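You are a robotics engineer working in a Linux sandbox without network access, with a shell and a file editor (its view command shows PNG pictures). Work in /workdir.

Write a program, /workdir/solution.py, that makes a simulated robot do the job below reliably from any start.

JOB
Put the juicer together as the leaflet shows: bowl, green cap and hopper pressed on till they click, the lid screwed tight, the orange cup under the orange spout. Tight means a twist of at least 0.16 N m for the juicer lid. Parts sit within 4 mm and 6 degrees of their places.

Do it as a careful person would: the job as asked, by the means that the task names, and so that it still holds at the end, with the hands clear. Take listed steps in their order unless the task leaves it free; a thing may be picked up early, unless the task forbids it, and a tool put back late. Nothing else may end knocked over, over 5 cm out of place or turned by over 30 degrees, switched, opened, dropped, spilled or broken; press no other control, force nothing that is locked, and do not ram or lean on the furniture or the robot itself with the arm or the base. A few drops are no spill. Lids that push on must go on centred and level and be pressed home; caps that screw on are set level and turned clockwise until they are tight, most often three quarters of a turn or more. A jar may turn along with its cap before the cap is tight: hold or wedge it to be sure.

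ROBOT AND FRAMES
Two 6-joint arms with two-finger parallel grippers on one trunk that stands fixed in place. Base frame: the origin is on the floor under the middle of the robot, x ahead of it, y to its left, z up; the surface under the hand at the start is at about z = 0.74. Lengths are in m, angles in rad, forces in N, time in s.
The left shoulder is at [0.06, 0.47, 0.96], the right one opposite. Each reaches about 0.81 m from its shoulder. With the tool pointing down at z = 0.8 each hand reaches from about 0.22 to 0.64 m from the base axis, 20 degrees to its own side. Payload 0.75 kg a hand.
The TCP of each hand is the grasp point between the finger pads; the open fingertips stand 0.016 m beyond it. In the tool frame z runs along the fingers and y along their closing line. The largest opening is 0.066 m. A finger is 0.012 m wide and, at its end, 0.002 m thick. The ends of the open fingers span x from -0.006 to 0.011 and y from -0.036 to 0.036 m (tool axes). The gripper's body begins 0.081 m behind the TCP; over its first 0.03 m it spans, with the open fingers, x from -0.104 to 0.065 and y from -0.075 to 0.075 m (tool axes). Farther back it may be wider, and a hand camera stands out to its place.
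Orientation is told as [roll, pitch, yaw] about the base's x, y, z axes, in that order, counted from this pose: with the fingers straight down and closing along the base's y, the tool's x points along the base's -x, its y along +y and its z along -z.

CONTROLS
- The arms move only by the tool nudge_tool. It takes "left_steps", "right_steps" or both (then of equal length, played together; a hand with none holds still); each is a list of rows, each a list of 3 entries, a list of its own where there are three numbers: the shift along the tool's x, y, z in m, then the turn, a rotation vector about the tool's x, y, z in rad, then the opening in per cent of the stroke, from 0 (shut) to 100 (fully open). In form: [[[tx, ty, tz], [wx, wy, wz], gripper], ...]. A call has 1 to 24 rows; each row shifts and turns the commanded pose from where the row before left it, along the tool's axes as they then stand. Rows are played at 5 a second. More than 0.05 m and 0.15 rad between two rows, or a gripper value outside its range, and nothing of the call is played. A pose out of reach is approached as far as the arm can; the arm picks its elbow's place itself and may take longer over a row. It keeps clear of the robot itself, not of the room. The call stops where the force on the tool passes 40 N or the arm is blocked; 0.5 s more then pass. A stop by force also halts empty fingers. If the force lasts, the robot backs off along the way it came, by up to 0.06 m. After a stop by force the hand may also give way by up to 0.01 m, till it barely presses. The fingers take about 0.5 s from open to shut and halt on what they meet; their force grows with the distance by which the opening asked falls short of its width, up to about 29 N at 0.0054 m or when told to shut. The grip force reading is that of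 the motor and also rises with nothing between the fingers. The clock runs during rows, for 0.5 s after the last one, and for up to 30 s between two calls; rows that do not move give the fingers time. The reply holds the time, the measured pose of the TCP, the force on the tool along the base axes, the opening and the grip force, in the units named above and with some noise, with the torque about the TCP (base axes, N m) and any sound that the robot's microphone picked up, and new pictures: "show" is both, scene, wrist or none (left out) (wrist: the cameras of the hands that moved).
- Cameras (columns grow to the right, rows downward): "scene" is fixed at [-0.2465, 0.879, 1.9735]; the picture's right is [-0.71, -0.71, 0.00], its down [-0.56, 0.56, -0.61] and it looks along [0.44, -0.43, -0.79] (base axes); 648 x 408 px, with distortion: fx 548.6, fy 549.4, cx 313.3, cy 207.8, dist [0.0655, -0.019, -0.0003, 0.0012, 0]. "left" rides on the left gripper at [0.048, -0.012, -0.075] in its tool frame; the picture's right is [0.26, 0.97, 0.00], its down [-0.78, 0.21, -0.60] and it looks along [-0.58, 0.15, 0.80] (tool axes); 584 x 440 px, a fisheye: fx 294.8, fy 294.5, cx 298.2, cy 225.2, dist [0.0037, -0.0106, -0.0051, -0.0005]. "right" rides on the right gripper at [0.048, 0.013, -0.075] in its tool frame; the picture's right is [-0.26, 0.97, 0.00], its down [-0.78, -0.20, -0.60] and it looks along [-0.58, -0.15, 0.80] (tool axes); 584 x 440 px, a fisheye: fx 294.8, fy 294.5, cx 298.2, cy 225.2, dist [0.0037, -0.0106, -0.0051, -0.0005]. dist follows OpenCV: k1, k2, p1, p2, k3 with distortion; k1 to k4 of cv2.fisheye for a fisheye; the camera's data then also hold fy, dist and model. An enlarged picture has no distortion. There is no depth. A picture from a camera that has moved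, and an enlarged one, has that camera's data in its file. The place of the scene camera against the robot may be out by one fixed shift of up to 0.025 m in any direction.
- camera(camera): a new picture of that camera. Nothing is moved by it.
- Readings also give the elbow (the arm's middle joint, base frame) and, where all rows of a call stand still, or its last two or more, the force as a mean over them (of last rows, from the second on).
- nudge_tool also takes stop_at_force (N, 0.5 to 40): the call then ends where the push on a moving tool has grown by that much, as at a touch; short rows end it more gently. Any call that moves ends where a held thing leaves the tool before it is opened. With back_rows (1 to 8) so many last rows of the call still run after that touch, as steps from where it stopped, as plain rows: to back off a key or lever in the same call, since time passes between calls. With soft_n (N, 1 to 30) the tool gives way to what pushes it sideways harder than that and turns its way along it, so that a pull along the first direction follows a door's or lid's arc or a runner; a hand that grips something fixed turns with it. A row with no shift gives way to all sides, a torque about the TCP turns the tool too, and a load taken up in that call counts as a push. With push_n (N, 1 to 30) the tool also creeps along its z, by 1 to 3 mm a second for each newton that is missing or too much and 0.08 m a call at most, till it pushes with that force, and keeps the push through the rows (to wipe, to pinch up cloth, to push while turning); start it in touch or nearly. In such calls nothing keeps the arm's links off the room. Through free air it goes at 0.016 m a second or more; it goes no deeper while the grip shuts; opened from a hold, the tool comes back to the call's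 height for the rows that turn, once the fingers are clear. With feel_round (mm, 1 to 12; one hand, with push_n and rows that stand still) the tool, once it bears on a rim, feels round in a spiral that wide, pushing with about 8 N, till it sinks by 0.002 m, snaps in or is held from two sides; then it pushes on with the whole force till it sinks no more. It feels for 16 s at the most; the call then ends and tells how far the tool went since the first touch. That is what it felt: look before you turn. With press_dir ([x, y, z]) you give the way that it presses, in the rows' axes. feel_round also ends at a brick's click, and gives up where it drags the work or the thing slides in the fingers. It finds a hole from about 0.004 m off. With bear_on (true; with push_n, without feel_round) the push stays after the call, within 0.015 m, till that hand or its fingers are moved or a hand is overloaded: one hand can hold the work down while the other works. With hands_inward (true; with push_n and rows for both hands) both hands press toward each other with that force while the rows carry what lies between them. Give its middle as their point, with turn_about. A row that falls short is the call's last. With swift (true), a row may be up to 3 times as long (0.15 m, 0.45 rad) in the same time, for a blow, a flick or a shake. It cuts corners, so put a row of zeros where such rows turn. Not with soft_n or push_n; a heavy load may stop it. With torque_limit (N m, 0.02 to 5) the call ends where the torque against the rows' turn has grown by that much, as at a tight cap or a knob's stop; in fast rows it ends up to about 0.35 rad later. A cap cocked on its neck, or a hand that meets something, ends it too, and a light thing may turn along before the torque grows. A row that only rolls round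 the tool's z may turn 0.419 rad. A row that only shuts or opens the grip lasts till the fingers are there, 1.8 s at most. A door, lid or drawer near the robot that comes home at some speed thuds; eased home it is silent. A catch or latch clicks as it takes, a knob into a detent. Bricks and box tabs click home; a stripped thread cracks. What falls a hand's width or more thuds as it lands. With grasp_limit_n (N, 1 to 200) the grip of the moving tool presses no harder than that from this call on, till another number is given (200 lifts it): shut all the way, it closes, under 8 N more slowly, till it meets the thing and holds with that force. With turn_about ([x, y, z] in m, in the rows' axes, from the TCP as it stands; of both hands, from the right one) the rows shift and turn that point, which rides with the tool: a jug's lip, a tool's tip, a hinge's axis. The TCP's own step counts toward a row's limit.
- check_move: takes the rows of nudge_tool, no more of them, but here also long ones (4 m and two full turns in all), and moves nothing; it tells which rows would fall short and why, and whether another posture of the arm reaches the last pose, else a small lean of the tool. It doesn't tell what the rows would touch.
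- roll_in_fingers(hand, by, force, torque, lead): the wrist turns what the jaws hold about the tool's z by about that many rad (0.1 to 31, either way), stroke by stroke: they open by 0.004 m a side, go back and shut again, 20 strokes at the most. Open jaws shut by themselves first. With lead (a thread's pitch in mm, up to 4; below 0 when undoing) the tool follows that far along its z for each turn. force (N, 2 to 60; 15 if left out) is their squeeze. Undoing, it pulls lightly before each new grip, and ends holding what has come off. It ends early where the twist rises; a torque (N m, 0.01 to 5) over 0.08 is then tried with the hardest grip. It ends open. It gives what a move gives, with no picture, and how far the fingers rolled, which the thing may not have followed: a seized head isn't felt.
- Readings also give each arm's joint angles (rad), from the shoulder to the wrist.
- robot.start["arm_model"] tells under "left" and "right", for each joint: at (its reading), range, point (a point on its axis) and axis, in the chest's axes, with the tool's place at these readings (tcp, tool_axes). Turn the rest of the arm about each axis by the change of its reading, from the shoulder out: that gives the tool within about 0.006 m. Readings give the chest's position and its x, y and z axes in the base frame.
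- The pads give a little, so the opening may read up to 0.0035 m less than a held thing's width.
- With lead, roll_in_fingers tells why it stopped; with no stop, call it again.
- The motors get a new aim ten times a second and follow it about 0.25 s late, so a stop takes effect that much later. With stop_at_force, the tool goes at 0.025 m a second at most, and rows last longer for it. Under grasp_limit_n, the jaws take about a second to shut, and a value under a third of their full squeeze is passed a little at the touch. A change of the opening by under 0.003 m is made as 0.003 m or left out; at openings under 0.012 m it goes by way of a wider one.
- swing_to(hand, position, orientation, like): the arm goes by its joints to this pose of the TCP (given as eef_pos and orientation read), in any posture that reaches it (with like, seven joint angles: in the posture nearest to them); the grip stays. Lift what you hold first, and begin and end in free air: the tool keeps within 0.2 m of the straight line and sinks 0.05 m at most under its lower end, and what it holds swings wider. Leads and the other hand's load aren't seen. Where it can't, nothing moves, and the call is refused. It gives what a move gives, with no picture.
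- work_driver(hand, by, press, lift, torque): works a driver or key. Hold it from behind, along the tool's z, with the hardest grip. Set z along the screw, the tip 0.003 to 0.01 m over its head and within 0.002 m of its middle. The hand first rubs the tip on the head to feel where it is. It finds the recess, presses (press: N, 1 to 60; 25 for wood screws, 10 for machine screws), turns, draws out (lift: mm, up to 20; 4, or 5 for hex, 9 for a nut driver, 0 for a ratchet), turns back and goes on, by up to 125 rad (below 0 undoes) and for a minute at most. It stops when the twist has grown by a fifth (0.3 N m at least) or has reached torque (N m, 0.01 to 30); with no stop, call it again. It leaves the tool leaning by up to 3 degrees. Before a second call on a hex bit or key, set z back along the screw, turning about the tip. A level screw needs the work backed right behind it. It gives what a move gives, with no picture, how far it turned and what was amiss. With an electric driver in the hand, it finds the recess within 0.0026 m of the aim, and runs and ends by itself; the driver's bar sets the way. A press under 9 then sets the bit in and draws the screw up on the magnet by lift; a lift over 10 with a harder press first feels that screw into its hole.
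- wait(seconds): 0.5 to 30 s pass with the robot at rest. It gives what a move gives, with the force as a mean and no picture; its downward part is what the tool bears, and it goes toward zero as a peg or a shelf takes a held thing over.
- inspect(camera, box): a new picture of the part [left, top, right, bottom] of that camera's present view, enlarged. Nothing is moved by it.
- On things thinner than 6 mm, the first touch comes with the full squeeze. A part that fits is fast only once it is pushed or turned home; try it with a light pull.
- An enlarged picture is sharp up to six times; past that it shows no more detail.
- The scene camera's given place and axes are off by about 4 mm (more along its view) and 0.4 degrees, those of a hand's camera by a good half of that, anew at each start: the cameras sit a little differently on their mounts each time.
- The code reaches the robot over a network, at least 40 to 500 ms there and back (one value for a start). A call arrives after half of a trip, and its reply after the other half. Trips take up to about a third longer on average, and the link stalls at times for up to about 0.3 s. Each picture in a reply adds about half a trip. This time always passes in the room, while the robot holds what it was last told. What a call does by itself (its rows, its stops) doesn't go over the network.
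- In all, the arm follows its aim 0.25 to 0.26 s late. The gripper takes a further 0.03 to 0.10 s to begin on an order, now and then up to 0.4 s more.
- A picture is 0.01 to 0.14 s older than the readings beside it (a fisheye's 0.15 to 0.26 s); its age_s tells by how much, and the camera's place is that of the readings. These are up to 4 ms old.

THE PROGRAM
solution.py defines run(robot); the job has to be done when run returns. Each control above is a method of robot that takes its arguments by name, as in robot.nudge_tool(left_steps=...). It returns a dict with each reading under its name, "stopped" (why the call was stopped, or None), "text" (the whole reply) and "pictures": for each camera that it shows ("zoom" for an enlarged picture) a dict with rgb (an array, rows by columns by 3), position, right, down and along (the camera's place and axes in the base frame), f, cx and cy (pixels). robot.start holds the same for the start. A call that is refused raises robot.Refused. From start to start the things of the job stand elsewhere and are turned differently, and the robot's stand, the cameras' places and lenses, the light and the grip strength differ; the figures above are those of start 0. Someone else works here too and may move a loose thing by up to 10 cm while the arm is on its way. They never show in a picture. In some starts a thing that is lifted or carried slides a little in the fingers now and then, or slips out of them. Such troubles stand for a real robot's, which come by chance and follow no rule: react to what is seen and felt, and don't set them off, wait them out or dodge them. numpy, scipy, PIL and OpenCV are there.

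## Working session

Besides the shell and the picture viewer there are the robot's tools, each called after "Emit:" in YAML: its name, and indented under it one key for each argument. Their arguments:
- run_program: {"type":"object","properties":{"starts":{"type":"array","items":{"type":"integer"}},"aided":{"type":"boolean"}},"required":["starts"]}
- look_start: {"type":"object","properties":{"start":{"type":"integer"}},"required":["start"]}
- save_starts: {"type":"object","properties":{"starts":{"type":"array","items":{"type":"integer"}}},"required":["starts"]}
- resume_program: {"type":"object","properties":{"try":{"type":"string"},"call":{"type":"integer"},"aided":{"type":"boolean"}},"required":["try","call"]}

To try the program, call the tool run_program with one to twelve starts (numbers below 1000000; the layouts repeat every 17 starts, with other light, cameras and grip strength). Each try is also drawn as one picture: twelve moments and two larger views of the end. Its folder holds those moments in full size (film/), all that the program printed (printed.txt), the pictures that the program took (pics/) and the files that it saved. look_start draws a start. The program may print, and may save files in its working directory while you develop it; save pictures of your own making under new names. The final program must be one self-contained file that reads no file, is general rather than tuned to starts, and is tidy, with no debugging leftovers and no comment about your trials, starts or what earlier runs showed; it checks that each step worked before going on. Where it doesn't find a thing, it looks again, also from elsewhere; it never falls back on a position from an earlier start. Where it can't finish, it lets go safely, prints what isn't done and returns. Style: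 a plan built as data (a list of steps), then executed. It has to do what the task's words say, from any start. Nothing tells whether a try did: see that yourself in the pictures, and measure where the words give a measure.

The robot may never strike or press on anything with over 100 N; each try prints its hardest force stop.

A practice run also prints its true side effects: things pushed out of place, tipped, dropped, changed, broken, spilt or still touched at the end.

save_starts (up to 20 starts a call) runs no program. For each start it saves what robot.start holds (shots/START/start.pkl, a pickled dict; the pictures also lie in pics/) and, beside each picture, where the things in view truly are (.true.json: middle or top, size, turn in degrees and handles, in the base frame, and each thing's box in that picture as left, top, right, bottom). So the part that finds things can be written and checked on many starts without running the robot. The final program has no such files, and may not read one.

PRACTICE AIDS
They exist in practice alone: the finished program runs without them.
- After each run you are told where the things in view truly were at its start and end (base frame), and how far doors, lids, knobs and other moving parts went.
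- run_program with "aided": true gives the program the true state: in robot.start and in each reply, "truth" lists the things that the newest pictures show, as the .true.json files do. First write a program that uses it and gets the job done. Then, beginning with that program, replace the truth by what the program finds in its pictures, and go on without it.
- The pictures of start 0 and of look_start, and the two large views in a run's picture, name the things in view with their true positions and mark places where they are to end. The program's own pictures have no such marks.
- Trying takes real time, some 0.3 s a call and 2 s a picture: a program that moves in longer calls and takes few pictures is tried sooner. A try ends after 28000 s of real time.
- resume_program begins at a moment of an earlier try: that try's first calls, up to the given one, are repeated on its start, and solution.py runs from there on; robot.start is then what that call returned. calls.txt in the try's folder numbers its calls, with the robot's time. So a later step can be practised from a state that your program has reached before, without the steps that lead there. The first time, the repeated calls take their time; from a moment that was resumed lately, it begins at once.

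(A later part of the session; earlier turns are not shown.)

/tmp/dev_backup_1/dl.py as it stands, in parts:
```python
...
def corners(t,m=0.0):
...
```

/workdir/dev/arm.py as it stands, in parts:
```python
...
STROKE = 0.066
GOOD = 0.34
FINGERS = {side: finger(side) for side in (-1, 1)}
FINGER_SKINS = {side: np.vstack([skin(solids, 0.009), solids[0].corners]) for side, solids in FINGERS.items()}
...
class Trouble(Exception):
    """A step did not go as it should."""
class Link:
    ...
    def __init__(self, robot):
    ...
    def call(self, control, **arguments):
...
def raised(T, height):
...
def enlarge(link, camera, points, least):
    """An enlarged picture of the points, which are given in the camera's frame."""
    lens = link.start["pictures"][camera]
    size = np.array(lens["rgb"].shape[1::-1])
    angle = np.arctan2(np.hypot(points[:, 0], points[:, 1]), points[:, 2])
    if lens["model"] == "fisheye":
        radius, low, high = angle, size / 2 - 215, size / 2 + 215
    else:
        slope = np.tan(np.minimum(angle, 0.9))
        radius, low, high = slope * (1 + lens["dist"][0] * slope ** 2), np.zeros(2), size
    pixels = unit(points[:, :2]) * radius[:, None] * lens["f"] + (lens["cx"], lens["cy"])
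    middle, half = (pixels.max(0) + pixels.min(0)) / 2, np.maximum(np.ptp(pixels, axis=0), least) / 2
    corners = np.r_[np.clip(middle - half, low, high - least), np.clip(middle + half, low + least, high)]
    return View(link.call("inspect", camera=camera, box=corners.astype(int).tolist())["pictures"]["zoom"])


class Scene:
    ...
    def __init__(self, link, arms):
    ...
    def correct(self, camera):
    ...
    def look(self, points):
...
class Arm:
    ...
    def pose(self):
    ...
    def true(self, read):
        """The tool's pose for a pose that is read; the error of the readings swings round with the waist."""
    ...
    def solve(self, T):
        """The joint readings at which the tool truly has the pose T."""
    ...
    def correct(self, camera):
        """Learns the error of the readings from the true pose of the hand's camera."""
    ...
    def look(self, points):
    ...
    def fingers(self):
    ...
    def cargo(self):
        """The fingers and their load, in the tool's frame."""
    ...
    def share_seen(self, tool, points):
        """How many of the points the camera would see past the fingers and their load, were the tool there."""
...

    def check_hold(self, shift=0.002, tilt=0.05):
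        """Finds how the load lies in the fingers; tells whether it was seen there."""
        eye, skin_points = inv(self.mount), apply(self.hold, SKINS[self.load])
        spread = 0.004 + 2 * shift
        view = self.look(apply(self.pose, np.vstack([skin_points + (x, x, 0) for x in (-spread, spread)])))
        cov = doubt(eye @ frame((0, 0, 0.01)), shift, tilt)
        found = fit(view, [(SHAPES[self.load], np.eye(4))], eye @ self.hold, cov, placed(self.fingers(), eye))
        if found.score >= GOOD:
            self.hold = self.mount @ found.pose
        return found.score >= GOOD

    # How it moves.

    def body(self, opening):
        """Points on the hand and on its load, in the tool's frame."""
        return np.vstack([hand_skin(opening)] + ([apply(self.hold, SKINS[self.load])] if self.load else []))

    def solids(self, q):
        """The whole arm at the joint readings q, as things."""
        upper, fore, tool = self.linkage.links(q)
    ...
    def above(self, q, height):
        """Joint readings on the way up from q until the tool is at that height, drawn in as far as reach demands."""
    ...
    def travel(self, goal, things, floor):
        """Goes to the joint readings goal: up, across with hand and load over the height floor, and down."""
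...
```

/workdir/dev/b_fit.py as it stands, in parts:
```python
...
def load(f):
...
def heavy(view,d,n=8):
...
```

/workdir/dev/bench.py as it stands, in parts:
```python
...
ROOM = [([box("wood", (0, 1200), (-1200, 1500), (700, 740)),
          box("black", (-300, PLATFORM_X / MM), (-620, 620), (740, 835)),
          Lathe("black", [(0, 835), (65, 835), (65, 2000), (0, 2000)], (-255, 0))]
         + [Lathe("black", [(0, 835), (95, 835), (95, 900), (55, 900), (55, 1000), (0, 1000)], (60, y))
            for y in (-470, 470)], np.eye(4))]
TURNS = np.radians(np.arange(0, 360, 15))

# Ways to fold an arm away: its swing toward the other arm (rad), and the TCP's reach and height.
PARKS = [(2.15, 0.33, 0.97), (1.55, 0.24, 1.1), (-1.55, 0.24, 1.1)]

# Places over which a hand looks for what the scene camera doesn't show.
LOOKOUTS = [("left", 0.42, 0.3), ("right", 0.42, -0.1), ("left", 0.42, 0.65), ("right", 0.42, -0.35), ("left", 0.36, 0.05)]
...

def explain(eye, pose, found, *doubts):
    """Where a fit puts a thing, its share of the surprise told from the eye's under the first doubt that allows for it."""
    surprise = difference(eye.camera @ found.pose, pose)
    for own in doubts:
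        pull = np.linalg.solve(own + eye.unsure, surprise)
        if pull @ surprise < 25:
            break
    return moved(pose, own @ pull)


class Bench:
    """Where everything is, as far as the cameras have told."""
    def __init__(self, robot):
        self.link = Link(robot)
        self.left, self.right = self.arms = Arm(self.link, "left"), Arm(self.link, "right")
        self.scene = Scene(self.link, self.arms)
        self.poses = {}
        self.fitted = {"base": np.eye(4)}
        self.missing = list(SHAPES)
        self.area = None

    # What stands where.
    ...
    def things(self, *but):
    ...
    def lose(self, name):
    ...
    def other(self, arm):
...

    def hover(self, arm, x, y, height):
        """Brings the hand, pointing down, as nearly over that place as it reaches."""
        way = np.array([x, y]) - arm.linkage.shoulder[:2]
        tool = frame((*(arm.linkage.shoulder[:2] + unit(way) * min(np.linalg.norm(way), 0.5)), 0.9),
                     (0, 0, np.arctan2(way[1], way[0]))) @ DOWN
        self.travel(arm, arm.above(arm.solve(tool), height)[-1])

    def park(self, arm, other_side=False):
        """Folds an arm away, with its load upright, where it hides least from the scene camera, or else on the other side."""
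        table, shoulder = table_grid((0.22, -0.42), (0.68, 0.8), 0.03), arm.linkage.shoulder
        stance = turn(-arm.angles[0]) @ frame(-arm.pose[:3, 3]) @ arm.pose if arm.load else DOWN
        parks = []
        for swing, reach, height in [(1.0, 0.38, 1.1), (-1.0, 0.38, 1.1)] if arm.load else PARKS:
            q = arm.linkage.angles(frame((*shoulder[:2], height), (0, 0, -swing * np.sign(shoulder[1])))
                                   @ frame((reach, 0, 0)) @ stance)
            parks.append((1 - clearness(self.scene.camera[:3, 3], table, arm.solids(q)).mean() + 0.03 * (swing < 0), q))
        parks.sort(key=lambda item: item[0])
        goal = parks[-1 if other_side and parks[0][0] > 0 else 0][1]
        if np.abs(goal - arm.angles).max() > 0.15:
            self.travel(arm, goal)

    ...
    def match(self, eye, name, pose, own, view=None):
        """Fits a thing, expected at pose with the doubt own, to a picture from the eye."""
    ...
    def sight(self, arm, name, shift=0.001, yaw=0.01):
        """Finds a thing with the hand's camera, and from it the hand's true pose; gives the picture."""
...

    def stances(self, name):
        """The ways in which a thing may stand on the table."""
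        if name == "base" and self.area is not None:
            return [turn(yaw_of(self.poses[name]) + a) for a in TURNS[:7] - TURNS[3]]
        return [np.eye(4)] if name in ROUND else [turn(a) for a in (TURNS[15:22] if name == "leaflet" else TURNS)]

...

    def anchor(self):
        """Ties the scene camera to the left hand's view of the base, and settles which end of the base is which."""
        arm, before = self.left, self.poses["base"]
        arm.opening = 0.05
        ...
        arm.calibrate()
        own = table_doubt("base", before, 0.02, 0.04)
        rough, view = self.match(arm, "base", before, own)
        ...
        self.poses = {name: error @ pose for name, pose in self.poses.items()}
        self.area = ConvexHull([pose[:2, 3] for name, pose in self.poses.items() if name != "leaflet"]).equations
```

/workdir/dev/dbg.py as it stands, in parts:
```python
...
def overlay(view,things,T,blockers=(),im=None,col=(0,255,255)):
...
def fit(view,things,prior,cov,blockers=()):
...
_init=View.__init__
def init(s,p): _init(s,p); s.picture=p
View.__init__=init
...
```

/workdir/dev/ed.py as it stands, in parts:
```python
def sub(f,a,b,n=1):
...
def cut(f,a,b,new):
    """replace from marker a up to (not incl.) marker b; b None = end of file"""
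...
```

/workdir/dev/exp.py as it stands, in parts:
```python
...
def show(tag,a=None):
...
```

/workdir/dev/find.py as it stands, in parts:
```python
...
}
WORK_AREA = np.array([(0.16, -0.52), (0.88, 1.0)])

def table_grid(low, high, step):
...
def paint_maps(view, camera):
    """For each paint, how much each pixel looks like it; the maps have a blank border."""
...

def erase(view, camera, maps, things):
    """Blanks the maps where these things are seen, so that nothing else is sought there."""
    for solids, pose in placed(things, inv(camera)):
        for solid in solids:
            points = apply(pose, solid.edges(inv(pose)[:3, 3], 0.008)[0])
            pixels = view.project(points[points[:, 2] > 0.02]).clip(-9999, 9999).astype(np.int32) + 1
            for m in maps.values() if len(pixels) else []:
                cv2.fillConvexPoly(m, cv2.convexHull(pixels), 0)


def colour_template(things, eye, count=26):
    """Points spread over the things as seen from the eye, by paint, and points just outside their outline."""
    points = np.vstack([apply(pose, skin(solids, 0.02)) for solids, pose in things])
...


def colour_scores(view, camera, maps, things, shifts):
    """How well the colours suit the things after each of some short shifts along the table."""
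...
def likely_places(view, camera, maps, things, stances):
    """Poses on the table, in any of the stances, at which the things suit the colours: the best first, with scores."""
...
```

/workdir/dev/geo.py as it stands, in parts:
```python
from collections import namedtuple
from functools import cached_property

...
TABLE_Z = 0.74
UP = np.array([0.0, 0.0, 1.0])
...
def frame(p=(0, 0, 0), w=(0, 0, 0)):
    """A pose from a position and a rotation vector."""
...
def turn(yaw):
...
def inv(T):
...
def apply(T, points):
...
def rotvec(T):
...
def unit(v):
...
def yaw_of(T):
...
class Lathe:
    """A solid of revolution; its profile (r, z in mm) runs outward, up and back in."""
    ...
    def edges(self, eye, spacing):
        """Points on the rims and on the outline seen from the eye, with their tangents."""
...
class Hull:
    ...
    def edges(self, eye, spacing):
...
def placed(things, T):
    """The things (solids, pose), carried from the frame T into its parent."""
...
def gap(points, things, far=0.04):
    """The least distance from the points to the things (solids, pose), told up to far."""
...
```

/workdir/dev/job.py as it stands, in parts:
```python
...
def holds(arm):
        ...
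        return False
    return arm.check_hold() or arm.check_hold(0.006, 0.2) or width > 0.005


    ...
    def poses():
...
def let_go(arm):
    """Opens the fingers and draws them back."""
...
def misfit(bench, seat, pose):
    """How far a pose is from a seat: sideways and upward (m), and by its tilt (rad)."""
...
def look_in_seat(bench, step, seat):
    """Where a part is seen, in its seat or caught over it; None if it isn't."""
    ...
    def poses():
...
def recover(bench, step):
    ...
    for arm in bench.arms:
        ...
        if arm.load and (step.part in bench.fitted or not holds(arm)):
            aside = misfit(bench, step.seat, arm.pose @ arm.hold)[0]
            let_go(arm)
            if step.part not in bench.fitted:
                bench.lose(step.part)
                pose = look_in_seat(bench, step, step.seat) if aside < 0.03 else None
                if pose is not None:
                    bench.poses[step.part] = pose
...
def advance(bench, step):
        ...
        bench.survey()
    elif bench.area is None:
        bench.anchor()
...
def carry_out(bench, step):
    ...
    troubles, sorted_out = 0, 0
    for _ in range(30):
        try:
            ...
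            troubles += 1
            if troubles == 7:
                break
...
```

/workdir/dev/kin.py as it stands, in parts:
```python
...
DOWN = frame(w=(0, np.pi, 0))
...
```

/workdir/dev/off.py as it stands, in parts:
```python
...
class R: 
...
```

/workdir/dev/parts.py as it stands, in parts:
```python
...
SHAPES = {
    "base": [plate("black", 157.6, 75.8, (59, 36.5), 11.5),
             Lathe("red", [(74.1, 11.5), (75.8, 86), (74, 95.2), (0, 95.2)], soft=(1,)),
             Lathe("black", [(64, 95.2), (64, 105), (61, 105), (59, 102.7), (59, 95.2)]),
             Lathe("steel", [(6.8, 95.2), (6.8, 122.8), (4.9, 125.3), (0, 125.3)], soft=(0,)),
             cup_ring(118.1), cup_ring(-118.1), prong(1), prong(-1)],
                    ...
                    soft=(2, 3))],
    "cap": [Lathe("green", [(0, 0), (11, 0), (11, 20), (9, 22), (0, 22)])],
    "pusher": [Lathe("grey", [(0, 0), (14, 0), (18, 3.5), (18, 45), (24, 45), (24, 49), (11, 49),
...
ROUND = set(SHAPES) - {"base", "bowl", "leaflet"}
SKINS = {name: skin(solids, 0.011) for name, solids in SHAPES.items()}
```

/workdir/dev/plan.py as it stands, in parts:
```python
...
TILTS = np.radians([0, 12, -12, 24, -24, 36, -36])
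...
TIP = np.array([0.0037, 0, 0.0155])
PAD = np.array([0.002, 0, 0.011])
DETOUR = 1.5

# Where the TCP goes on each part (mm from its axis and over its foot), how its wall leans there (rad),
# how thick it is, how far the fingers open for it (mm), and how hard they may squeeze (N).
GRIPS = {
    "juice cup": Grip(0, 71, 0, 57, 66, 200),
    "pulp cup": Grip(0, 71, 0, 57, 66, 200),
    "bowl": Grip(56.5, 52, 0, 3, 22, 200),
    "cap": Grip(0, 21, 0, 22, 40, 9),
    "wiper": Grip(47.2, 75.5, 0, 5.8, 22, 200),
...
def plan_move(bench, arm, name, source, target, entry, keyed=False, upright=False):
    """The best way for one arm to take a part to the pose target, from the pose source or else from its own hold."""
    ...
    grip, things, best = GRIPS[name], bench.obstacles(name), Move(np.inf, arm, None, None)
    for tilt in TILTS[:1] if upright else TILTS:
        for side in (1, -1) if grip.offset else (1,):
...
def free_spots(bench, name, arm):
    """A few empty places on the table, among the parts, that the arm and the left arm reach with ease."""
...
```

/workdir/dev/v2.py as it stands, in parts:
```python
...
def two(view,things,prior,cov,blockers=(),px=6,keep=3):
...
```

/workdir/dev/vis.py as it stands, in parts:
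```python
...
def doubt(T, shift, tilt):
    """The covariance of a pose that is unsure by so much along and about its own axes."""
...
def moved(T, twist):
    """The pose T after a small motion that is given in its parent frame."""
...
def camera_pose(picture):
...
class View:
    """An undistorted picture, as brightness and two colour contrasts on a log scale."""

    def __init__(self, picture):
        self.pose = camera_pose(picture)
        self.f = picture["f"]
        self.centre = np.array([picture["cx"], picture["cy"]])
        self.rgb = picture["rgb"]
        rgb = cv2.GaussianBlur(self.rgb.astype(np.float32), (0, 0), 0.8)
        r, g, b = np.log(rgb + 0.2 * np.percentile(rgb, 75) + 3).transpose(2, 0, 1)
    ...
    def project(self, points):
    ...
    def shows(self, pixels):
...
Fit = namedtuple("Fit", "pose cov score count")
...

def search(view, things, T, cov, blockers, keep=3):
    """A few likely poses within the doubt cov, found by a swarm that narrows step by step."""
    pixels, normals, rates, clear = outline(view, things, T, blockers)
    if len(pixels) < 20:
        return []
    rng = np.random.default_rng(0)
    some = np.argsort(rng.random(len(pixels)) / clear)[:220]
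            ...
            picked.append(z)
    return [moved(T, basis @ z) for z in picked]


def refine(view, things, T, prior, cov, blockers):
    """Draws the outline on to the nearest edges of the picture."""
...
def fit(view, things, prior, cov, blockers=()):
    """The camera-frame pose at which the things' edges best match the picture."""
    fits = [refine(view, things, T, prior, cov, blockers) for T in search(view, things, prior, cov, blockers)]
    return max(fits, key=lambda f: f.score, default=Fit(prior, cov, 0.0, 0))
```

View /workdir/v/a.png

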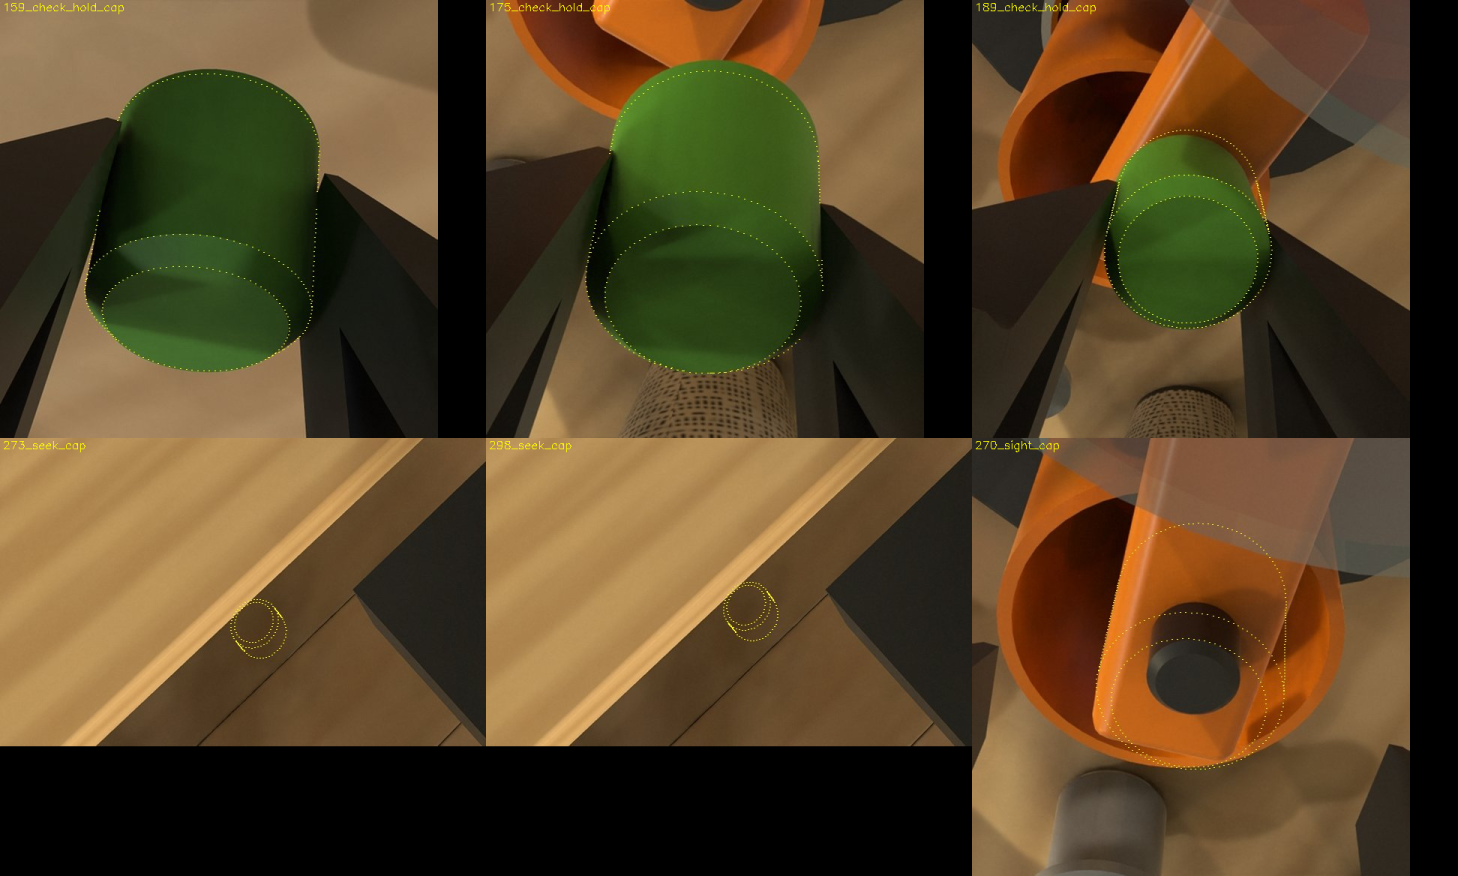

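```bash
cd /workdir/dev; python3 - <<'EOF'
import json
t=json.load(open('/workdir/shots/0/pics/000_scene.true.json')) if __import__('os').path.exists('/workdir/shots/0/pics/000_scene.true.json') else None
import glob
f=glob.glob('/workdir/shots/0/**/*scene*.true.json',recursive=True)[0]; t=json.load(open(f)); t=t['things'] if isinstance(t,dict) else t
for x in t: print(x['name'],x.get('size'),x.get('foot_top_z'))
EOF
cat > x_cap.py <<'EOF'
from b_fit import *
import v2
fs=[f for f in sorted(glob.glob('/workdir/runs/035_*/o/*_cap.pkl')) if re.search('check_hold|sight',f)]
D=[]
for f in fs:
    v,d=load(f)
    if d['fit'][2]>0.48 and d['fit'][3]>250: D.append((f,v,d))
D=D[::2][:14]; print(len(D))
def score(r,H,rc,zc):
    th=[([Lathe('green',[(0,0),(r,0),(r,zc),(rc,H),(0,H)])],np.eye(4))]; out=[]
    for f,v,d in D:
        P=d['fit'][0]; c=doubt(P@frame((0,0,.011)),0.0006,0.04)
        fits=[refine(v,th,T,P,c*9,d['blockers']) for T in search(v,th,P,c,d['blockers'],3)]
        out.append(max(x.score for x in fits))
    return np.mean(out)
p=np.array([11,22,9,20.]); best=score(*p); print(best)
for step in (0.4,0.2,0.1):
    for _ in range(2):
        for dv in ([0,1,0,1],[0,0,1,0],[0,0,0,1],[1,0,1,0],[0,1,0,0]):
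            for s in (1,-1):
                q=p+s*step*np.array(dv); v=score(*q)
                if v>best: p,best=q,v; break
    print(step,p,best,flush=True)
EOF
OMP_NUM_THREADS=1 timeout 550 python3 x_cap.py
```

```text
juicer base [0.316, 0.152, 0.125] [0.74, 0.865]
juice cup [0.06, 0.06, 0.078] [0.74, 0.818]
pulp cup [0.06, 0.06, 0.078] [0.74, 0.818]
wiper frame [0.107, 0.107, 0.07] [0.74, 0.81]
juicer strainer [0.098, 0.098, 0.085] [0.74, 0.825]
juicer auger [0.059, 0.058, 0.094] [0.74, 0.834]
food pusher [0.048, 0.048, 0.092] [0.74, 0.832]
juicer bowl [0.222, 0.14, 0.06] [0.74, 0.8]
drip stop cap [0.022, 0.022, 0.022] [0.74, 0.762]
juicer lid [0.125, 0.125, 0.105] [0.74, 0.845]
juicer hopper [0.094, 0.094, 0.036] [0.74, 0.776]
14
0.6732462656813615
0.4 [11. 22.  9. 20.] 0.6732462656813615
0.2 [11.  22.2  9.  20. ] 0.6782720416596549
0.1 [11.  22.   9.  19.9] 0.7040199705618244
```

```bash
cd /workdir/dev; cat > b_res.py <<'EOF'
from b_fit import *
import v2
np.set_printoptions(precision=1,suppress=True,linewidth=200)
def scaled(f,k):
    d=pickle.load(open(f,'rb')); p=dict(d['pic']); rgb=cv2.imdecode(p['rgb'],1)
    if k<1:
        p['rgb']=cv2.resize(rgb,None,fx=k,fy=k,interpolation=cv2.INTER_AREA); p['f']*=k; p['cx']=(p['cx']+.5)*k-.5; p['cy']=(p['cy']+.5)*k-.5
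    else: p['rgb']=rgb
    return View(p)
C=pickle.load(open('cases.pkl','rb')); mmpp=float(sys.argv[1]); 
for fn in (vis.fit,v2.two):
    E={}; t=0
    for kind,f,prior,b in C:
        b=Fit(*b); d=pickle.load(open(f,'rb')); k=min(1,b.pose[2,3]/d['pic']['f']/(mmpp*1e-3))
        name='cap' if 'cap' in f else 'cup' if 'cup' in f else 'rest'
        if name=='rest' and k>0.95: continue
        v=scaled(f,k); t0=time.process_time(); r=fn(v,d['things'],prior,d['cov'],d['blockers']); t+=time.process_time()-t0
        ref=refine(v,d['things'],b.pose,prior,d['cov'],d['blockers'])
        e=inv(b.pose)@r.pose; E.setdefault(name,[]).append((np.linalg.norm(e[:3,3])*1000,r.score,ref.score,r.score>ref.score-0.05))
    for n,e in E.items():
        e=np.array(e); print(mmpp,fn.__name__,n,len(e),'err med/p90',np.percentile(e[:,0],[50,90]),'score %.2f ref %.2f ok %d'%(e[:,1].mean(),e[:,2].mean(),e[:,3].sum()),f'{t:.0f}s')
EOF
export OMP_NUM_THREADS=1; (python3 b_res.py 0.01; python3 b_res.py 0.3) > b0.txt & (python3 b_res.py 0.2 ; python3 b_res.py 0.4)> b1.txt; wait; cat b0.txt b1.txt
```

```text
0.01 fit cup 19 err med/p90 [0.5 6.2] score 0.65 ref 0.80 ok 11 8s
0.01 fit cap 24 err med/p90 [0.3 1.5] score 0.59 ref 0.63 ok 20 8s
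0.01 two cup 19 err med/p90 [0.1 6.5] score 0.77 ref 0.80 ok 15 18s
0.01 two cap 24 err med/p90 [1.  1.5] score 0.58 ref 0.63 ok 13 18s
0.3 fit cup 19 err med/p90 [0.5 5.8] score 0.66 ref 0.80 ok 11 7s
0.3 fit cap 24 err med/p90 [1.2 2.5] score 0.77 ref 0.77 ok 24 7s
0.3 fit rest 6 err med/p90 [0.1 0.9] score 0.75 ref 0.75 ok 6 7s
0.3 two cup 19 err med/p90 [0.1 4.4] score 0.78 ref 0.80 ok 15 15s
0.3 two cap 24 err med/p90 [1.3 2.7] score 0.78 ref 0.77 ok 24 15s
0.3 two rest 6 err med/p90 [0.1 0.4] score 0.75 ref 0.75 ok 6 15s
0.2 fit cup 19 err med/p90 [0.5 6.2] score 0.65 ref 0.80 ok 11 7s
0.2 fit cap 24 err med/p90 [1.4 2.4] score 0.72 ref 0.73 ok 23 7s
0.2 fit rest 2 err med/p90 [0. 0.] score 0.78 ref 0.78 ok 2 7s
0.2 two cup 19 err med/p90 [0.1 6.5] score 0.77 ref 0.80 ok 15 15s
0.2 two cap 24 err med/p90 [1.4 2.4] score 0.73 ref 0.73 ok 24 15s
0.2 two rest 2 err med/p90 [0. 0.] score 0.78 ref 0.78 ok 2 15s
0.4 fit cup 19 err med/p90 [0.5 5.3] score 0.70 ref 0.82 ok 12 9s
0.4 fit cap 24 err med/p90 [1.  2.4] score 0.79 ref 0.79 ok 24 9s
0.4 fit rest 18 err med/p90 [0.1 0.6] score 0.73 ref 0.76 ok 17 9s
0.4 two cup 19 err med/p90 [0.1 6.5] score 0.79 ref 0.82 ok 15 19s
0.4 two cap 24 err med/p90 [1.  2.4] score 0.80 ref 0.79 ok 24 19s
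0.4 two rest 18 err med/p90 [0.1 0.5] score 0.77 ref 0.76 ok 18 19s
```

```bash
cd /workdir/dev; cat > x.py <<'EOF'
from b_fit import *
import v2,dbg
np.set_printoptions(precision=1,suppress=True,linewidth=200)
def scaled(f,k):
    d=pickle.load(open(f,'rb')); p=dict(d['pic']); rgb=cv2.imdecode(p['rgb'],1)
    p['rgb']=cv2.resize(rgb,None,fx=k,fy=k,interpolation=cv2.INTER_AREA); p['f']*=k; p['cx']=(p['cx']+.5)*k-.5; p['cy']=(p['cy']+.5)*k-.5
    return View(p)
ims=[]
for f in ['035_start11/o/159_check_hold_cap','035_start9/o/175_check_hold_cap','035_start10/o/201_check_hold_cap']:
    f='/workdir/runs/'+f+'.pkl'; V,d=load(f); k=d['prior'][2,3]/d['pic']['f']/0.3e-3
    r=v2.two(scaled(f,k),d['things'],d['prior'],d['cov'],d['blockers']); r0=heavy(V,d)
    for x in (r,r0): e=inv(d['prior'])@x.pose; print(k,x.score,e[:3,3]*1000,np.degrees(rotvec(e)),(x.pose-d['prior'])[:3,3]*1000)
    im=dbg.overlay(V,d['things'],r.pose,d['blockers']); im=dbg.overlay(V,d['things'],r0.pose,d['blockers'],im,(255,0,255)); ims.append(im[50:540,60:520])
cv2.imwrite('/workdir/v/a.png',np.hstack(ims))
EOF
OMP_NUM_THREADS=1 python3 x.py
```

```text
0.26248132956614983 0.8132286408337069 [-0.  -2.5 -0.7] [-1.1 -0.2 -0. ] [-1.6  0.1  2. ]
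0.26248132956614983 0.6350069798615136 [ 0.8 -3.3 -1.1] [-1.9 -1.  -0.1] [-1.6  0.4  3.2]
0.26439599686362625 0.7709557790452204 [-0.9  0.9  0.7] [1.2 1.2 0. ] [-0.  -0.4 -1.5]
0.26439599686362625 0.5457512556532219 [ 0.1 -0.1 -0.1] [-0.2 -0.1 -0. ] [-0.   0.   0.2]
0.27467758786971735 0.7837392677933621 [-0.7  0.6  0.6] [0.8 1.3 0. ] [-0.1 -0.4 -1. ]
0.27467758786971735 0.6258746180682518 [-0.1  0.1  0.1] [0.  0.2 0. ] [ 0.   0.  -0.1]
```

View /workdir/v/a.png

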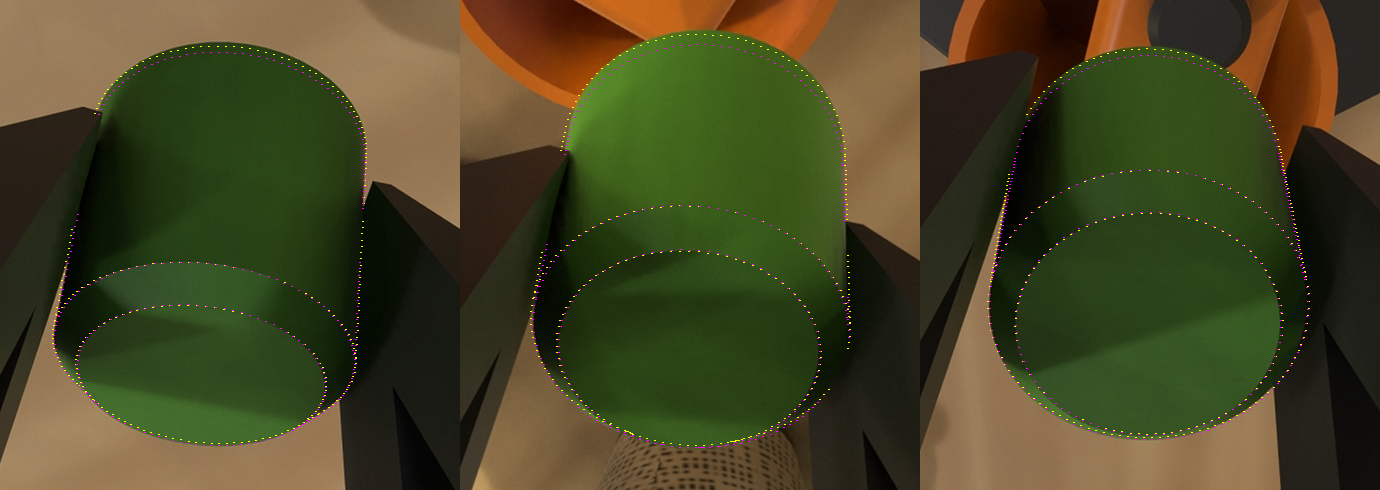

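```bash
cd /workdir/dev; cat > x_cap.py <<'EOF'
from b_fit import *
import v2
def scaled(f,mm):
    d=pickle.load(open(f,'rb')); p=dict(d['pic']); rgb=cv2.imdecode(p['rgb'],1); k=min(1,d['prior'][2,3]/p['f']/mm*1000)
    p['rgb']=cv2.resize(rgb,None,fx=k,fy=k,interpolation=cv2.INTER_AREA); p['f']*=k; p['cx']=(p['cx']+.5)*k-.5; p['cy']=(p['cy']+.5)*k-.5
    return View(p),d
fs=[f for f in sorted(glob.glob('/workdir/runs/035_*/o/*_cap.pkl')) if re.search('check_hold|sight',f)]
D=[]
for f in fs:
    v,d=scaled(f,0.2)
    if d['fit'][2]>0.48 and d['fit'][3]>250: D.append((f,v,d))
D=D[::2][:14]
def score(r,H,rc,zc):
    th=[([Lathe('green',[(0,0),(r,0),(r,zc),(rc,H),(0,H)])],np.eye(4))]; out=[]
    for f,v,d in D:
        P=d['fit'][0]; c=doubt(P@frame((0,0,.011)),0.0015,0.04)
        fits=[refine(v,th,T,P,c*9,d['blockers']) for T in search(v,th,P,c,d['blockers'],2)]
        out.append(max(x.score for x in fits))
    return np.mean(out)
for r in (11,10.7,10.4,10.1):
    print(r,[round(score(r,22,r-c,22-z),3) for c,z in ((2,2),(1.8,2),(2,1.8),(1.8,1.8),(2,2.3))],flush=True)
EOF
OMP_NUM_THREADS=1 timeout 550 python3 x_cap.py
```

```text
11 [np.float64(0.787), np.float64(0.72), np.float64(0.76), np.float64(0.701), np.float64(0.774)]
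10.7 [np.float64(0.809), np.float64(0.77), np.float64(0.792), np.float64(0.748), np.float64(0.788)]
10.4 [np.float64(0.791), np.float64(0.79), np.float64(0.778), np.float64(0.765), np.float64(0.768)]
10.1 [np.float64(0.737), np.float64(0.777), np.float64(0.735), np.float64(0.76), np.float64(0.718)]
```

```bash
cd /workdir/dev; python3 - <<'EOF'
s=open('x_cap.py').read()
s=s.replace("def score(r,H,rc,zc):","def score(rb,r,H,rc,zc):").replace("(0,0),(r,0)","(0,0),(rb,0)")
s=s[:s.index("for r in (11,")]+"""for rb,r in ((11,10.7),(11,10.4),(11,10.1),(10.7,10.7),(10.7,10.4),(10.5,10.8),(10.3,10.8)):
    print(rb,r,[float(round(score(rb,r,22,r-c,22-z),3)) for c,z in ((2,2),(1.9,2),(2.1,2))],flush=True)
"""
open('x_cap.py','w').write(s)
EOF
OMP_NUM_THREADS=1 timeout 550 python3 x_cap.py
```

```text
11 10.7 [0.791, 0.786, 0.755]
11 10.4 [0.72, 0.741, 0.684]
11 10.1 [0.646, 0.667, 0.628]
10.7 10.7 [0.809, 0.805, 0.776]
10.7 10.4 [0.768, 0.787, 0.721]
10.5 10.8 [0.794, 0.778, 0.766]
10.3 10.8 [0.756, 0.741, 0.741]
```

```bash
cd /workdir/dev; mkdir -p old2; cp geo.py parts.py vis.py find.py kin.py arm.py bench.py plan.py job.py dbg.py old2/; python3 - <<'EOF'
from ed import *
# ---- vision
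sub('vis.py','''    def __init__(self, picture):
        self.pose = camera_pose(picture)
        self.f = picture["f"]
        self.centre = np.array([picture["cx"], picture["cy"]])
        self.rgb = picture["rgb"]
''','''    def __init__(self, picture, scale):
        self.f = picture["f"] * scale
        self.centre = (np.array([picture["cx"], picture["cy"]]) + 0.5) * scale - 0.5
        self.rgb = cv2.resize(picture["rgb"], None, fx=scale, fy=scale, interpolation=cv2.INTER_AREA)
''')
sub('vis.py','''def search(view, things, T, cov, blockers, keep=3):
    """A few likely poses within the doubt cov, found by a swarm that narrows step by step."""''','''def search(view, things, T, cov, blockers, keep):
    """A few likely poses within the doubt cov, found by a swarm that narrows step by step, and the doubt left."""''')
sub('vis.py','''    if len(pixels) < 20:
        return []
''','''    if len(pixels) < 20:
        return [], cov
''')
sub('vis.py','''    return [moved(T, basis @ z) for z in picked]
''','''    return [moved(T, basis @ z) for z in picked], basis / (1 + (spread / 8) ** 2) @ basis.T
''')
cut('vis.py','    fits = [refine(view, things, T, prior, cov, blockers) for T in search','    return max(fits','''    rough, left = search(view, things, prior, cov, blockers, 3)
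    starts = rough[:1] + [T for start in rough for T in search(view, things, start, left, blockers, 1)[0]]
    fits = [refine(view, things, T, prior, cov, blockers) for T in starts]
''')
sub('arm.py','''    return View(link.call("inspect", camera=camera, box=corners.astype(int).tolist())["pictures"]["zoom"])
''','''    picture = link.call("inspect", camera=camera, box=corners.astype(int).tolist())["pictures"]["zoom"]
    return View(picture, min(1, np.linalg.norm(points.mean(0)) / picture["f"] / FINEST))
''')
sub('arm.py','GOOD = 0.34\n','PAD = np.array([0.002, 0, 0.011])\nGOOD = 0.34\nFINEST = 0.00025\n')
sub('plan.py','PAD = np.array([0.002, 0, 0.011])\n','')
sub('parts.py','[Lathe("green", [(0, 0), (11, 0), (11, 20), (9, 22), (0, 22)])]','[Lathe("green", [(0, 10), (6, 10), (6, 0), (10.7, 0), (10.7, 20), (8.7, 22), (0, 22)], soft=(1,))]')
cut('arm.py','    def check_hold(self','    # How it moves.','''    def check_hold(self):
        """Finds how the load lies in the fingers, where it may have slid or swung; tells whether it was seen there."""
        eye, best, view = inv(self.mount), None, None
        guesses = [(0, 0.002, 0.05)] + [(0.35 * k, 0.005, 0.15) for k in (0, 1, -1, 2, -2, 3, -3, 4, -4)]
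        for count, (swing, shift, tilt) in enumerate(guesses):
            hold = frame(PAD, (0, swing, 0)) @ frame(-PAD) @ self.hold
            points = apply(hold, SKINS[self.load])
            if view is None or not view.shows(view.project(apply(eye, points))).all():
                view = self.look(apply(self.pose, np.vstack([points + (x, x, 0) for x in (-4 * shift, 4 * shift)])))
            cov = doubt(eye @ frame(PAD), (shift, 0.002, shift), (tilt / 2 + 0.025, tilt, tilt / 2 + 0.025))
            found = fit(view, [(SHAPES[self.load], np.eye(4))], eye @ hold, cov, placed(self.fingers(), eye))
            if best is None or found.score > best.score + 0.06:
                best = found
            if best.score > 0.68 - 0.05 * count:
                break
        if best.score >= GOOD:
            self.hold = self.mount @ best.pose
        return best.score >= GOOD

''')
sub('job.py','return arm.check_hold() or arm.check_hold(0.006, 0.2) or width > 0.005','return arm.check_hold() or width > 0.005')
sub('dbg.py','def init(s,p): _init(s,p); s.picture=p','def init(s,p,k=1): _init(s,p,k); s.picture=dict(p,scale=k)')
sub('b_fit.py','return View(p),d','return View(p,p.get("scale",1)),d')
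EOF
grep -n "view.pose\|\.pose\b" vis.py find.py | head
```

```text
(no output)
```

```bash
cd /workdir/dev; python3 - <<'EOF'
from ed import *
cut('arm.py','    def check_hold(self','    # How it moves.','''    def check_hold(self):
        """Finds how the load lies in the fingers, where it may have slid or swung; tells whether it was seen there."""
        eye, best = inv(self.mount), None
        holds = [frame(PAD, (0, 0.35 * k, 0)) @ frame(-PAD) @ self.hold for k in (0, 0, 1, -1, 2, -2, 3, -3, 4, -4)]
        for count, hold in enumerate(holds):
            if count < 2:
                points = np.vstack([apply(T, SKINS[self.load]) for T in (holds if count else [hold])])
                view = self.look(apply(self.pose, np.vstack([points + (x, x, 0) for x in (-0.008, 0.008)])))
            shift, tilt = ((0.005, 0.002, 0.005), (0.1, 0.15, 0.1)) if count else (0.002, 0.05)
            found = fit(view, [(SHAPES[self.load], np.eye(4))], eye @ hold, doubt(eye @ frame(PAD), shift, tilt),
                        placed(self.fingers(), eye))
            if best is None or found.score > best.score + 0.06:
                best = found
            if best.score > 0.68 - 0.05 * count:
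                break
        if best.score >= GOOD:
            self.hold = self.mount @ best.pose
        return best.score >= GOOD

''')
# ---- parts: lying stances
open('parts.py','a').write('''
# The tilts (degrees) at which the round parts lie on their sides.
LYING = {"juice cup": [87], "pulp cup": [87], "cap": [90], "wiper": [93], "strainer": [72], "auger": [81, 116],
         "lid": [115], "hopper": [61], "pusher": [82, 106]}


def middle_of(name):
    return UP * (SKINS[name][:, 2].max() + SKINS[name][:, 2].min()) / 2


def on_side(name, tilt):
    """The pose of a round part that lies at that tilt on z = 0, with its middle over the origin."""
    r, z = np.vstack([solid.profile for solid in SHAPES[name]]).T
    foot = (-middle_of(name)[2] * np.sin(tilt), 0, (r * np.sin(tilt) - z * np.cos(tilt)).max())
    return frame(foot, (0, tilt, 0))
''')
# ---- find: paint families
sub('find.py','WORK_AREA =','LOOKALIKES = [("red", "brown", "orange"), ("black", "glass", "grey", "mesh", "steel", "white", "print")]\nWORK_AREA =')
cut('find.py','def erase(','def colour_template','''def erase(view, camera, maps, things):
    """Blanks the maps of their own and of like paints where these things are seen, so as not to find them again."""
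    for solids, pose in placed(things, inv(camera)):
        for solid in solids:
            points = apply(pose, solid.edges(inv(pose)[:3, 3], 0.008)[0])
            pixels = view.project(points[points[:, 2] > 0.02]).clip(-9999, 9999).astype(np.int32) + 1
            paints = next((paints for paints in LOOKALIKES if solid.paint in paints), [solid.paint])
            for paint in set(paints) & set(maps) if len(pixels) else []:
                cv2.fillConvexPoly(maps[paint], cv2.convexHull(pixels), 0)


''')
# ---- bench
cut('bench.py','# Places over which a hand','def explain','''# Places at which a hand looks for what the scene camera doesn't show.
LOOKOUTS = [(0.42, 0.25), (0.42, -0.1), (0.42, 0.65), (0.42, -0.35), (0.3, 0.02)]


def stands(pose):
    """Whether a thing stands upright on the table itself."""
    return abs(pose[2, 3] - TABLE_Z) < 0.0003 and pose[2, 2] > 0.99999


def table_doubt(name, pose, shift, yaw):
    """The doubt about a thing that has slid and turned; one that doesn't stand on the table may also lean or be propped up."""
    if stands(pose):
        return doubt(frame(pose[:3, 3]), (shift, shift, 0), (0, 0, 0 if name in ROUND else yaw))
    return doubt(frame(apply(pose, middle_of(name))), (shift, shift, 0.7 * shift), (yaw, yaw, 1.5 * yaw))


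''')
sub('bench.py','        self.area = None\n','        self.anchored, self.area = False, None\n')
cut('bench.py','    def hover(self','    def park(','''    def hover(self, arm, x, y, height):
        """Brings the hand, pointing down, to where its camera looks down on that place."""
        way = np.array([x, y]) - arm.linkage.shoulder[:2]
        reach = np.clip(np.linalg.norm(way) - 0.05, 0.22, 0.5)
        tool = frame((*(arm.linkage.shoulder[:2] + unit(way) * reach), 0.9), (0, 0, np.arctan2(way[1], way[0]))) @ DOWN
        self.park(self.other(arm))
        self.travel(arm, arm.above(arm.solve(tool), height)[-1])

''')
cut('bench.py','    def stances(self','    def anchor(','''    def stances(self, name, fallen):
        """The ways in which a thing may stand on the table, or else lie about after a fall."""
        if fallen:
            sides = [turn(a) @ on_side(name, np.radians(tilt)) for tilt in LYING.get(name, []) for a in TURNS[::2]]
            return sides + [raised(stance, 0.006) for stance in self.stances(name, False)]
        if name == "base" and self.anchored:
            return [turn(yaw_of(self.poses[name]) + a) for a in TURNS[:7] - TURNS[3]]
        return [np.eye(4)] if name in ROUND else [turn(a) for a in (TURNS[15:22] if name == "leaflet" else TURNS)]

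    def seek(self, eye, view, maps, name, fallen):
        """Tries the places that suit a thing's colours by its shape in a close view; gives the best find, if any."""
        known, group, tried, best = self.things(*self.missing), self.group(name), [], Find(0, 0, None, None)
        for colour, pose in likely_places(view, eye.camera, maps, group, self.stances(name, fallen)):
            if colour < max(0.22, best.merit / 0.8) or len(tried) == 6 + 4 * fallen:
                break
            if all(np.linalg.norm(apply(pose, middle_of(name)) - apply(other, middle_of(name))) > 0.025
                   or np.linalg.norm(rotvec(inv(other) @ pose)) > 0.5 for other in tried):
                if gap(self.points(name, pose)[::3], known) > (-0.015 if fallen else -0.004):
                    tried.append(pose)
                    own = table_doubt(name, pose, 0.007, 0.13)
                    found, _ = self.match(eye, name, pose, own)
                    colour = colour_scores(view, eye.camera, maps, placed(group, eye.camera @ found.pose), np.zeros((1, 3)))[0]
                    if found.score > 0.4 and colour > 0.2 and colour * found.score > best.merit:
                        best = Find(colour * found.score, found.score, explain(eye, pose, found, own), found.pose)
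        return best

    def scan(self, eye):
        """Looks over the table for what is missing; a fallen thing counts as found only when a hand has seen it."""
        view = eye.look(np.vstack([table_grid(*WORK_AREA, 0.1) + UP * z for z in (0, 0.15)]))
        maps = paint_maps(view, eye.camera)
        arms = [thing for arm in self.arms
                for thing in (placed(arm.cargo(), arm.pose) if arm is eye else arm.solids(arm.angles))]
        erase(view, eye.camera, maps, arms + [(ROOM[0][0][1:], np.eye(4))] + self.things(*self.missing))
        for name in [name for name in SHAPES if name in self.missing]:
            found = self.seek(eye, view, maps, name, False)
            if found.score < 0.65 and name in GRIPS and self.area is not None:
                found = max(found, self.seek(eye, view, maps, name, True), key=lambda find: find.merit - 0.04 * (find is not found))
            if found.merit:
                self.poses[name] = found.pose
                if eye is not self.scene or stands(found.pose):
                    self.missing.remove(name)
                if eye is not self.scene or (name == "base" and not self.anchored):
                    eye.correct(found.pose @ inv(found.seen))
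                erase(view, eye.camera, maps, placed(self.group(name), found.pose))

    def look_out(self, x, y, height):
        """Scans from over a place with the nearer hand, once a known thing has told where that hand truly is."""
        arm = self.left if y > 0.03 else self.right
        arm.opening = arm.opening if arm.load else STROKE
        self.hover(arm, x, y, height)
        seen = {name: arm.share_seen(arm.pose, self.points(name, pose)[::3]) / np.linalg.norm((pose - arm.pose)[:3, 3])
                for name, pose in self.poses.items() if name not in self.missing + ["leaflet", "cap"]}
        if max(seen.values(), default=0) > 1:
            with suppress(Trouble):
                self.sight(arm, max(seen, key=seen.get), 0.004, 0.02)
        self.scan(arm)

    def survey(self):
        """Finds all that is missing: with the scene camera, past the arms either way, and with the hands' cameras."""
        def wanted():
            return [name for name in self.missing if name != "leaflet"]
        for other_side in (False, True):
            if self.missing:
                self.park(self.left, other_side)
                self.park(self.right, other_side)
                self.scan(self.scene)
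            if "base" not in self.missing and not self.anchored:
                self.anchor()
                self.scan(self.scene)
            for name in wanted():
                if name in self.missing and name in self.poses and (other_side or not stands(self.poses[name])):
                    self.look_out(*apply(self.poses[name], middle_of(name))[:2], 0.96)
        for x, y in LOOKOUTS:
            if wanted():
                self.look_out(x, y, 1.08)
        self.missing = wanted()
        if self.missing:
            raise Trouble("not found: " + ", ".join(self.missing))
        if self.area is None:
            self.area = ConvexHull([pose[:2, 3] for name, pose in self.poses.items() if name != "leaflet"]).equations

''')
sub('bench.py','''        self.area = ConvexHull([pose[:2, 3] for name, pose in self.poses.items() if name != "leaflet"]).equations
''','''        self.anchored = True
''') if False else None
s=open('bench.py').read(); i=s.rindex('        self.area = ConvexHull'); open('bench.py','w').write(s[:i]+'        self.anchored = True\n')
sub('bench.py','own = table_doubt("base", before, 0.02, 0.04)','own = table_doubt("base", before, 0.025, 0.04)')
sub('bench.py','TURNS = np.radians(np.arange(0, 360, 15))\n','TURNS = np.radians(np.arange(0, 360, 15))\nFind = namedtuple("Find", "merit score pose seen")\n')
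sub('bench.py','name in GRIPS and','name not in ("base", "leaflet") and')
sub('geo.py','from functools','from contextlib import suppress\nfrom functools')
sub('job.py','elif bench.area is None:','elif not bench.anchored:')
sub('job.py','''            aside = misfit(bench, step.seat, arm.pose @ arm.hold)[0]
            let_go(arm)
            if step.part not in bench.fitted:
                bench.lose(step.part)
                pose = look_in_seat(bench, step, step.seat) if aside < 0.03 else None
''','''            last = arm.pose @ arm.hold
            let_go(arm)
            if step.part not in bench.fitted:
                bench.poses[step.part] = frame((*last[:2, 3], TABLE_Z))
                bench.lose(step.part)
                pose = look_in_seat(bench, step, step.seat) if misfit(bench, step.seat, last)[0] < 0.03 else None
''')
sub('job.py','troubles == 7','troubles == 10'); sub('job.py','range(30)','range(40)')
# ---- plan
sub('plan.py','for tilt in TILTS[:1] if upright else TILTS:','for tilt in TILTS[:1] if upright else TILTS if source[2, 2] > 0.9 else SIDE_TILTS:')
sub('plan.py','TIP =','SIDE_TILTS = np.radians([24, -24, 36, -36, 48, -48, 60, -60])\nTIP =')
EOF
cat > x.py <<'EOF'
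from off import *
import plan
for k in (0,3):
  for name in LYING:
    for tilt in LYING[name]:
        out=''
        for place in ((.35,.55),(.55,.45),(.3,-.05),(.5,-.2)):
            for a in TURNS[::4]:
                b=Bench(R(k)); b.poses={'base':frame((.45,.22,.74),(0,0,1.5)),name:frame((*place,.74),(0,0,a))@on_side(name,np.radians(tilt))}; b.missing=[]
                b.area=ConvexHull([(.25,-.3),(.6,-.3),(.6,.7),(.25,.7)]).equations
                best=min((plan_move(b,arm,name,b.poses[name],s,0.02) for arm in b.arms[::-1][place[1]>0:][:1] for s in free_spots(b,name,arm)),key=lambda m:m.cost)
                out+=f'{best.cost:.0f}'.replace('inf','-')[:1]
            out+=' '
        print(name,tilt,out,flush=True)
  break
EOF
time OMP_NUM_THREADS=1 python3 x.py
```

```text
juice cup 87 332632 -42345 4-7-52 --3333 
pulp cup 87 332632 -42345 4-7-52 --3333 
cap 90 655-75 --5--- -----5 --6555 
wiper 93 432-22 -42335 4---32 --2222 
strainer 72 211311 -21113 2-3521 --1111 
auger 81 221611 -31244 3-6-31 --2112 
auger 116 -87--7 --7--- -----7 ---78- 
lid 115 --6-66 --667- ----76 --6666 
hopper 61 111111 111111 111111 111111 
pusher 82 222621 -31344 3-7-41 --2222 
pusher 106 666-75 --58-- -----5 --7667 
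real	1m53.373s
user	1m52.091s
sys	0m0.298s
```

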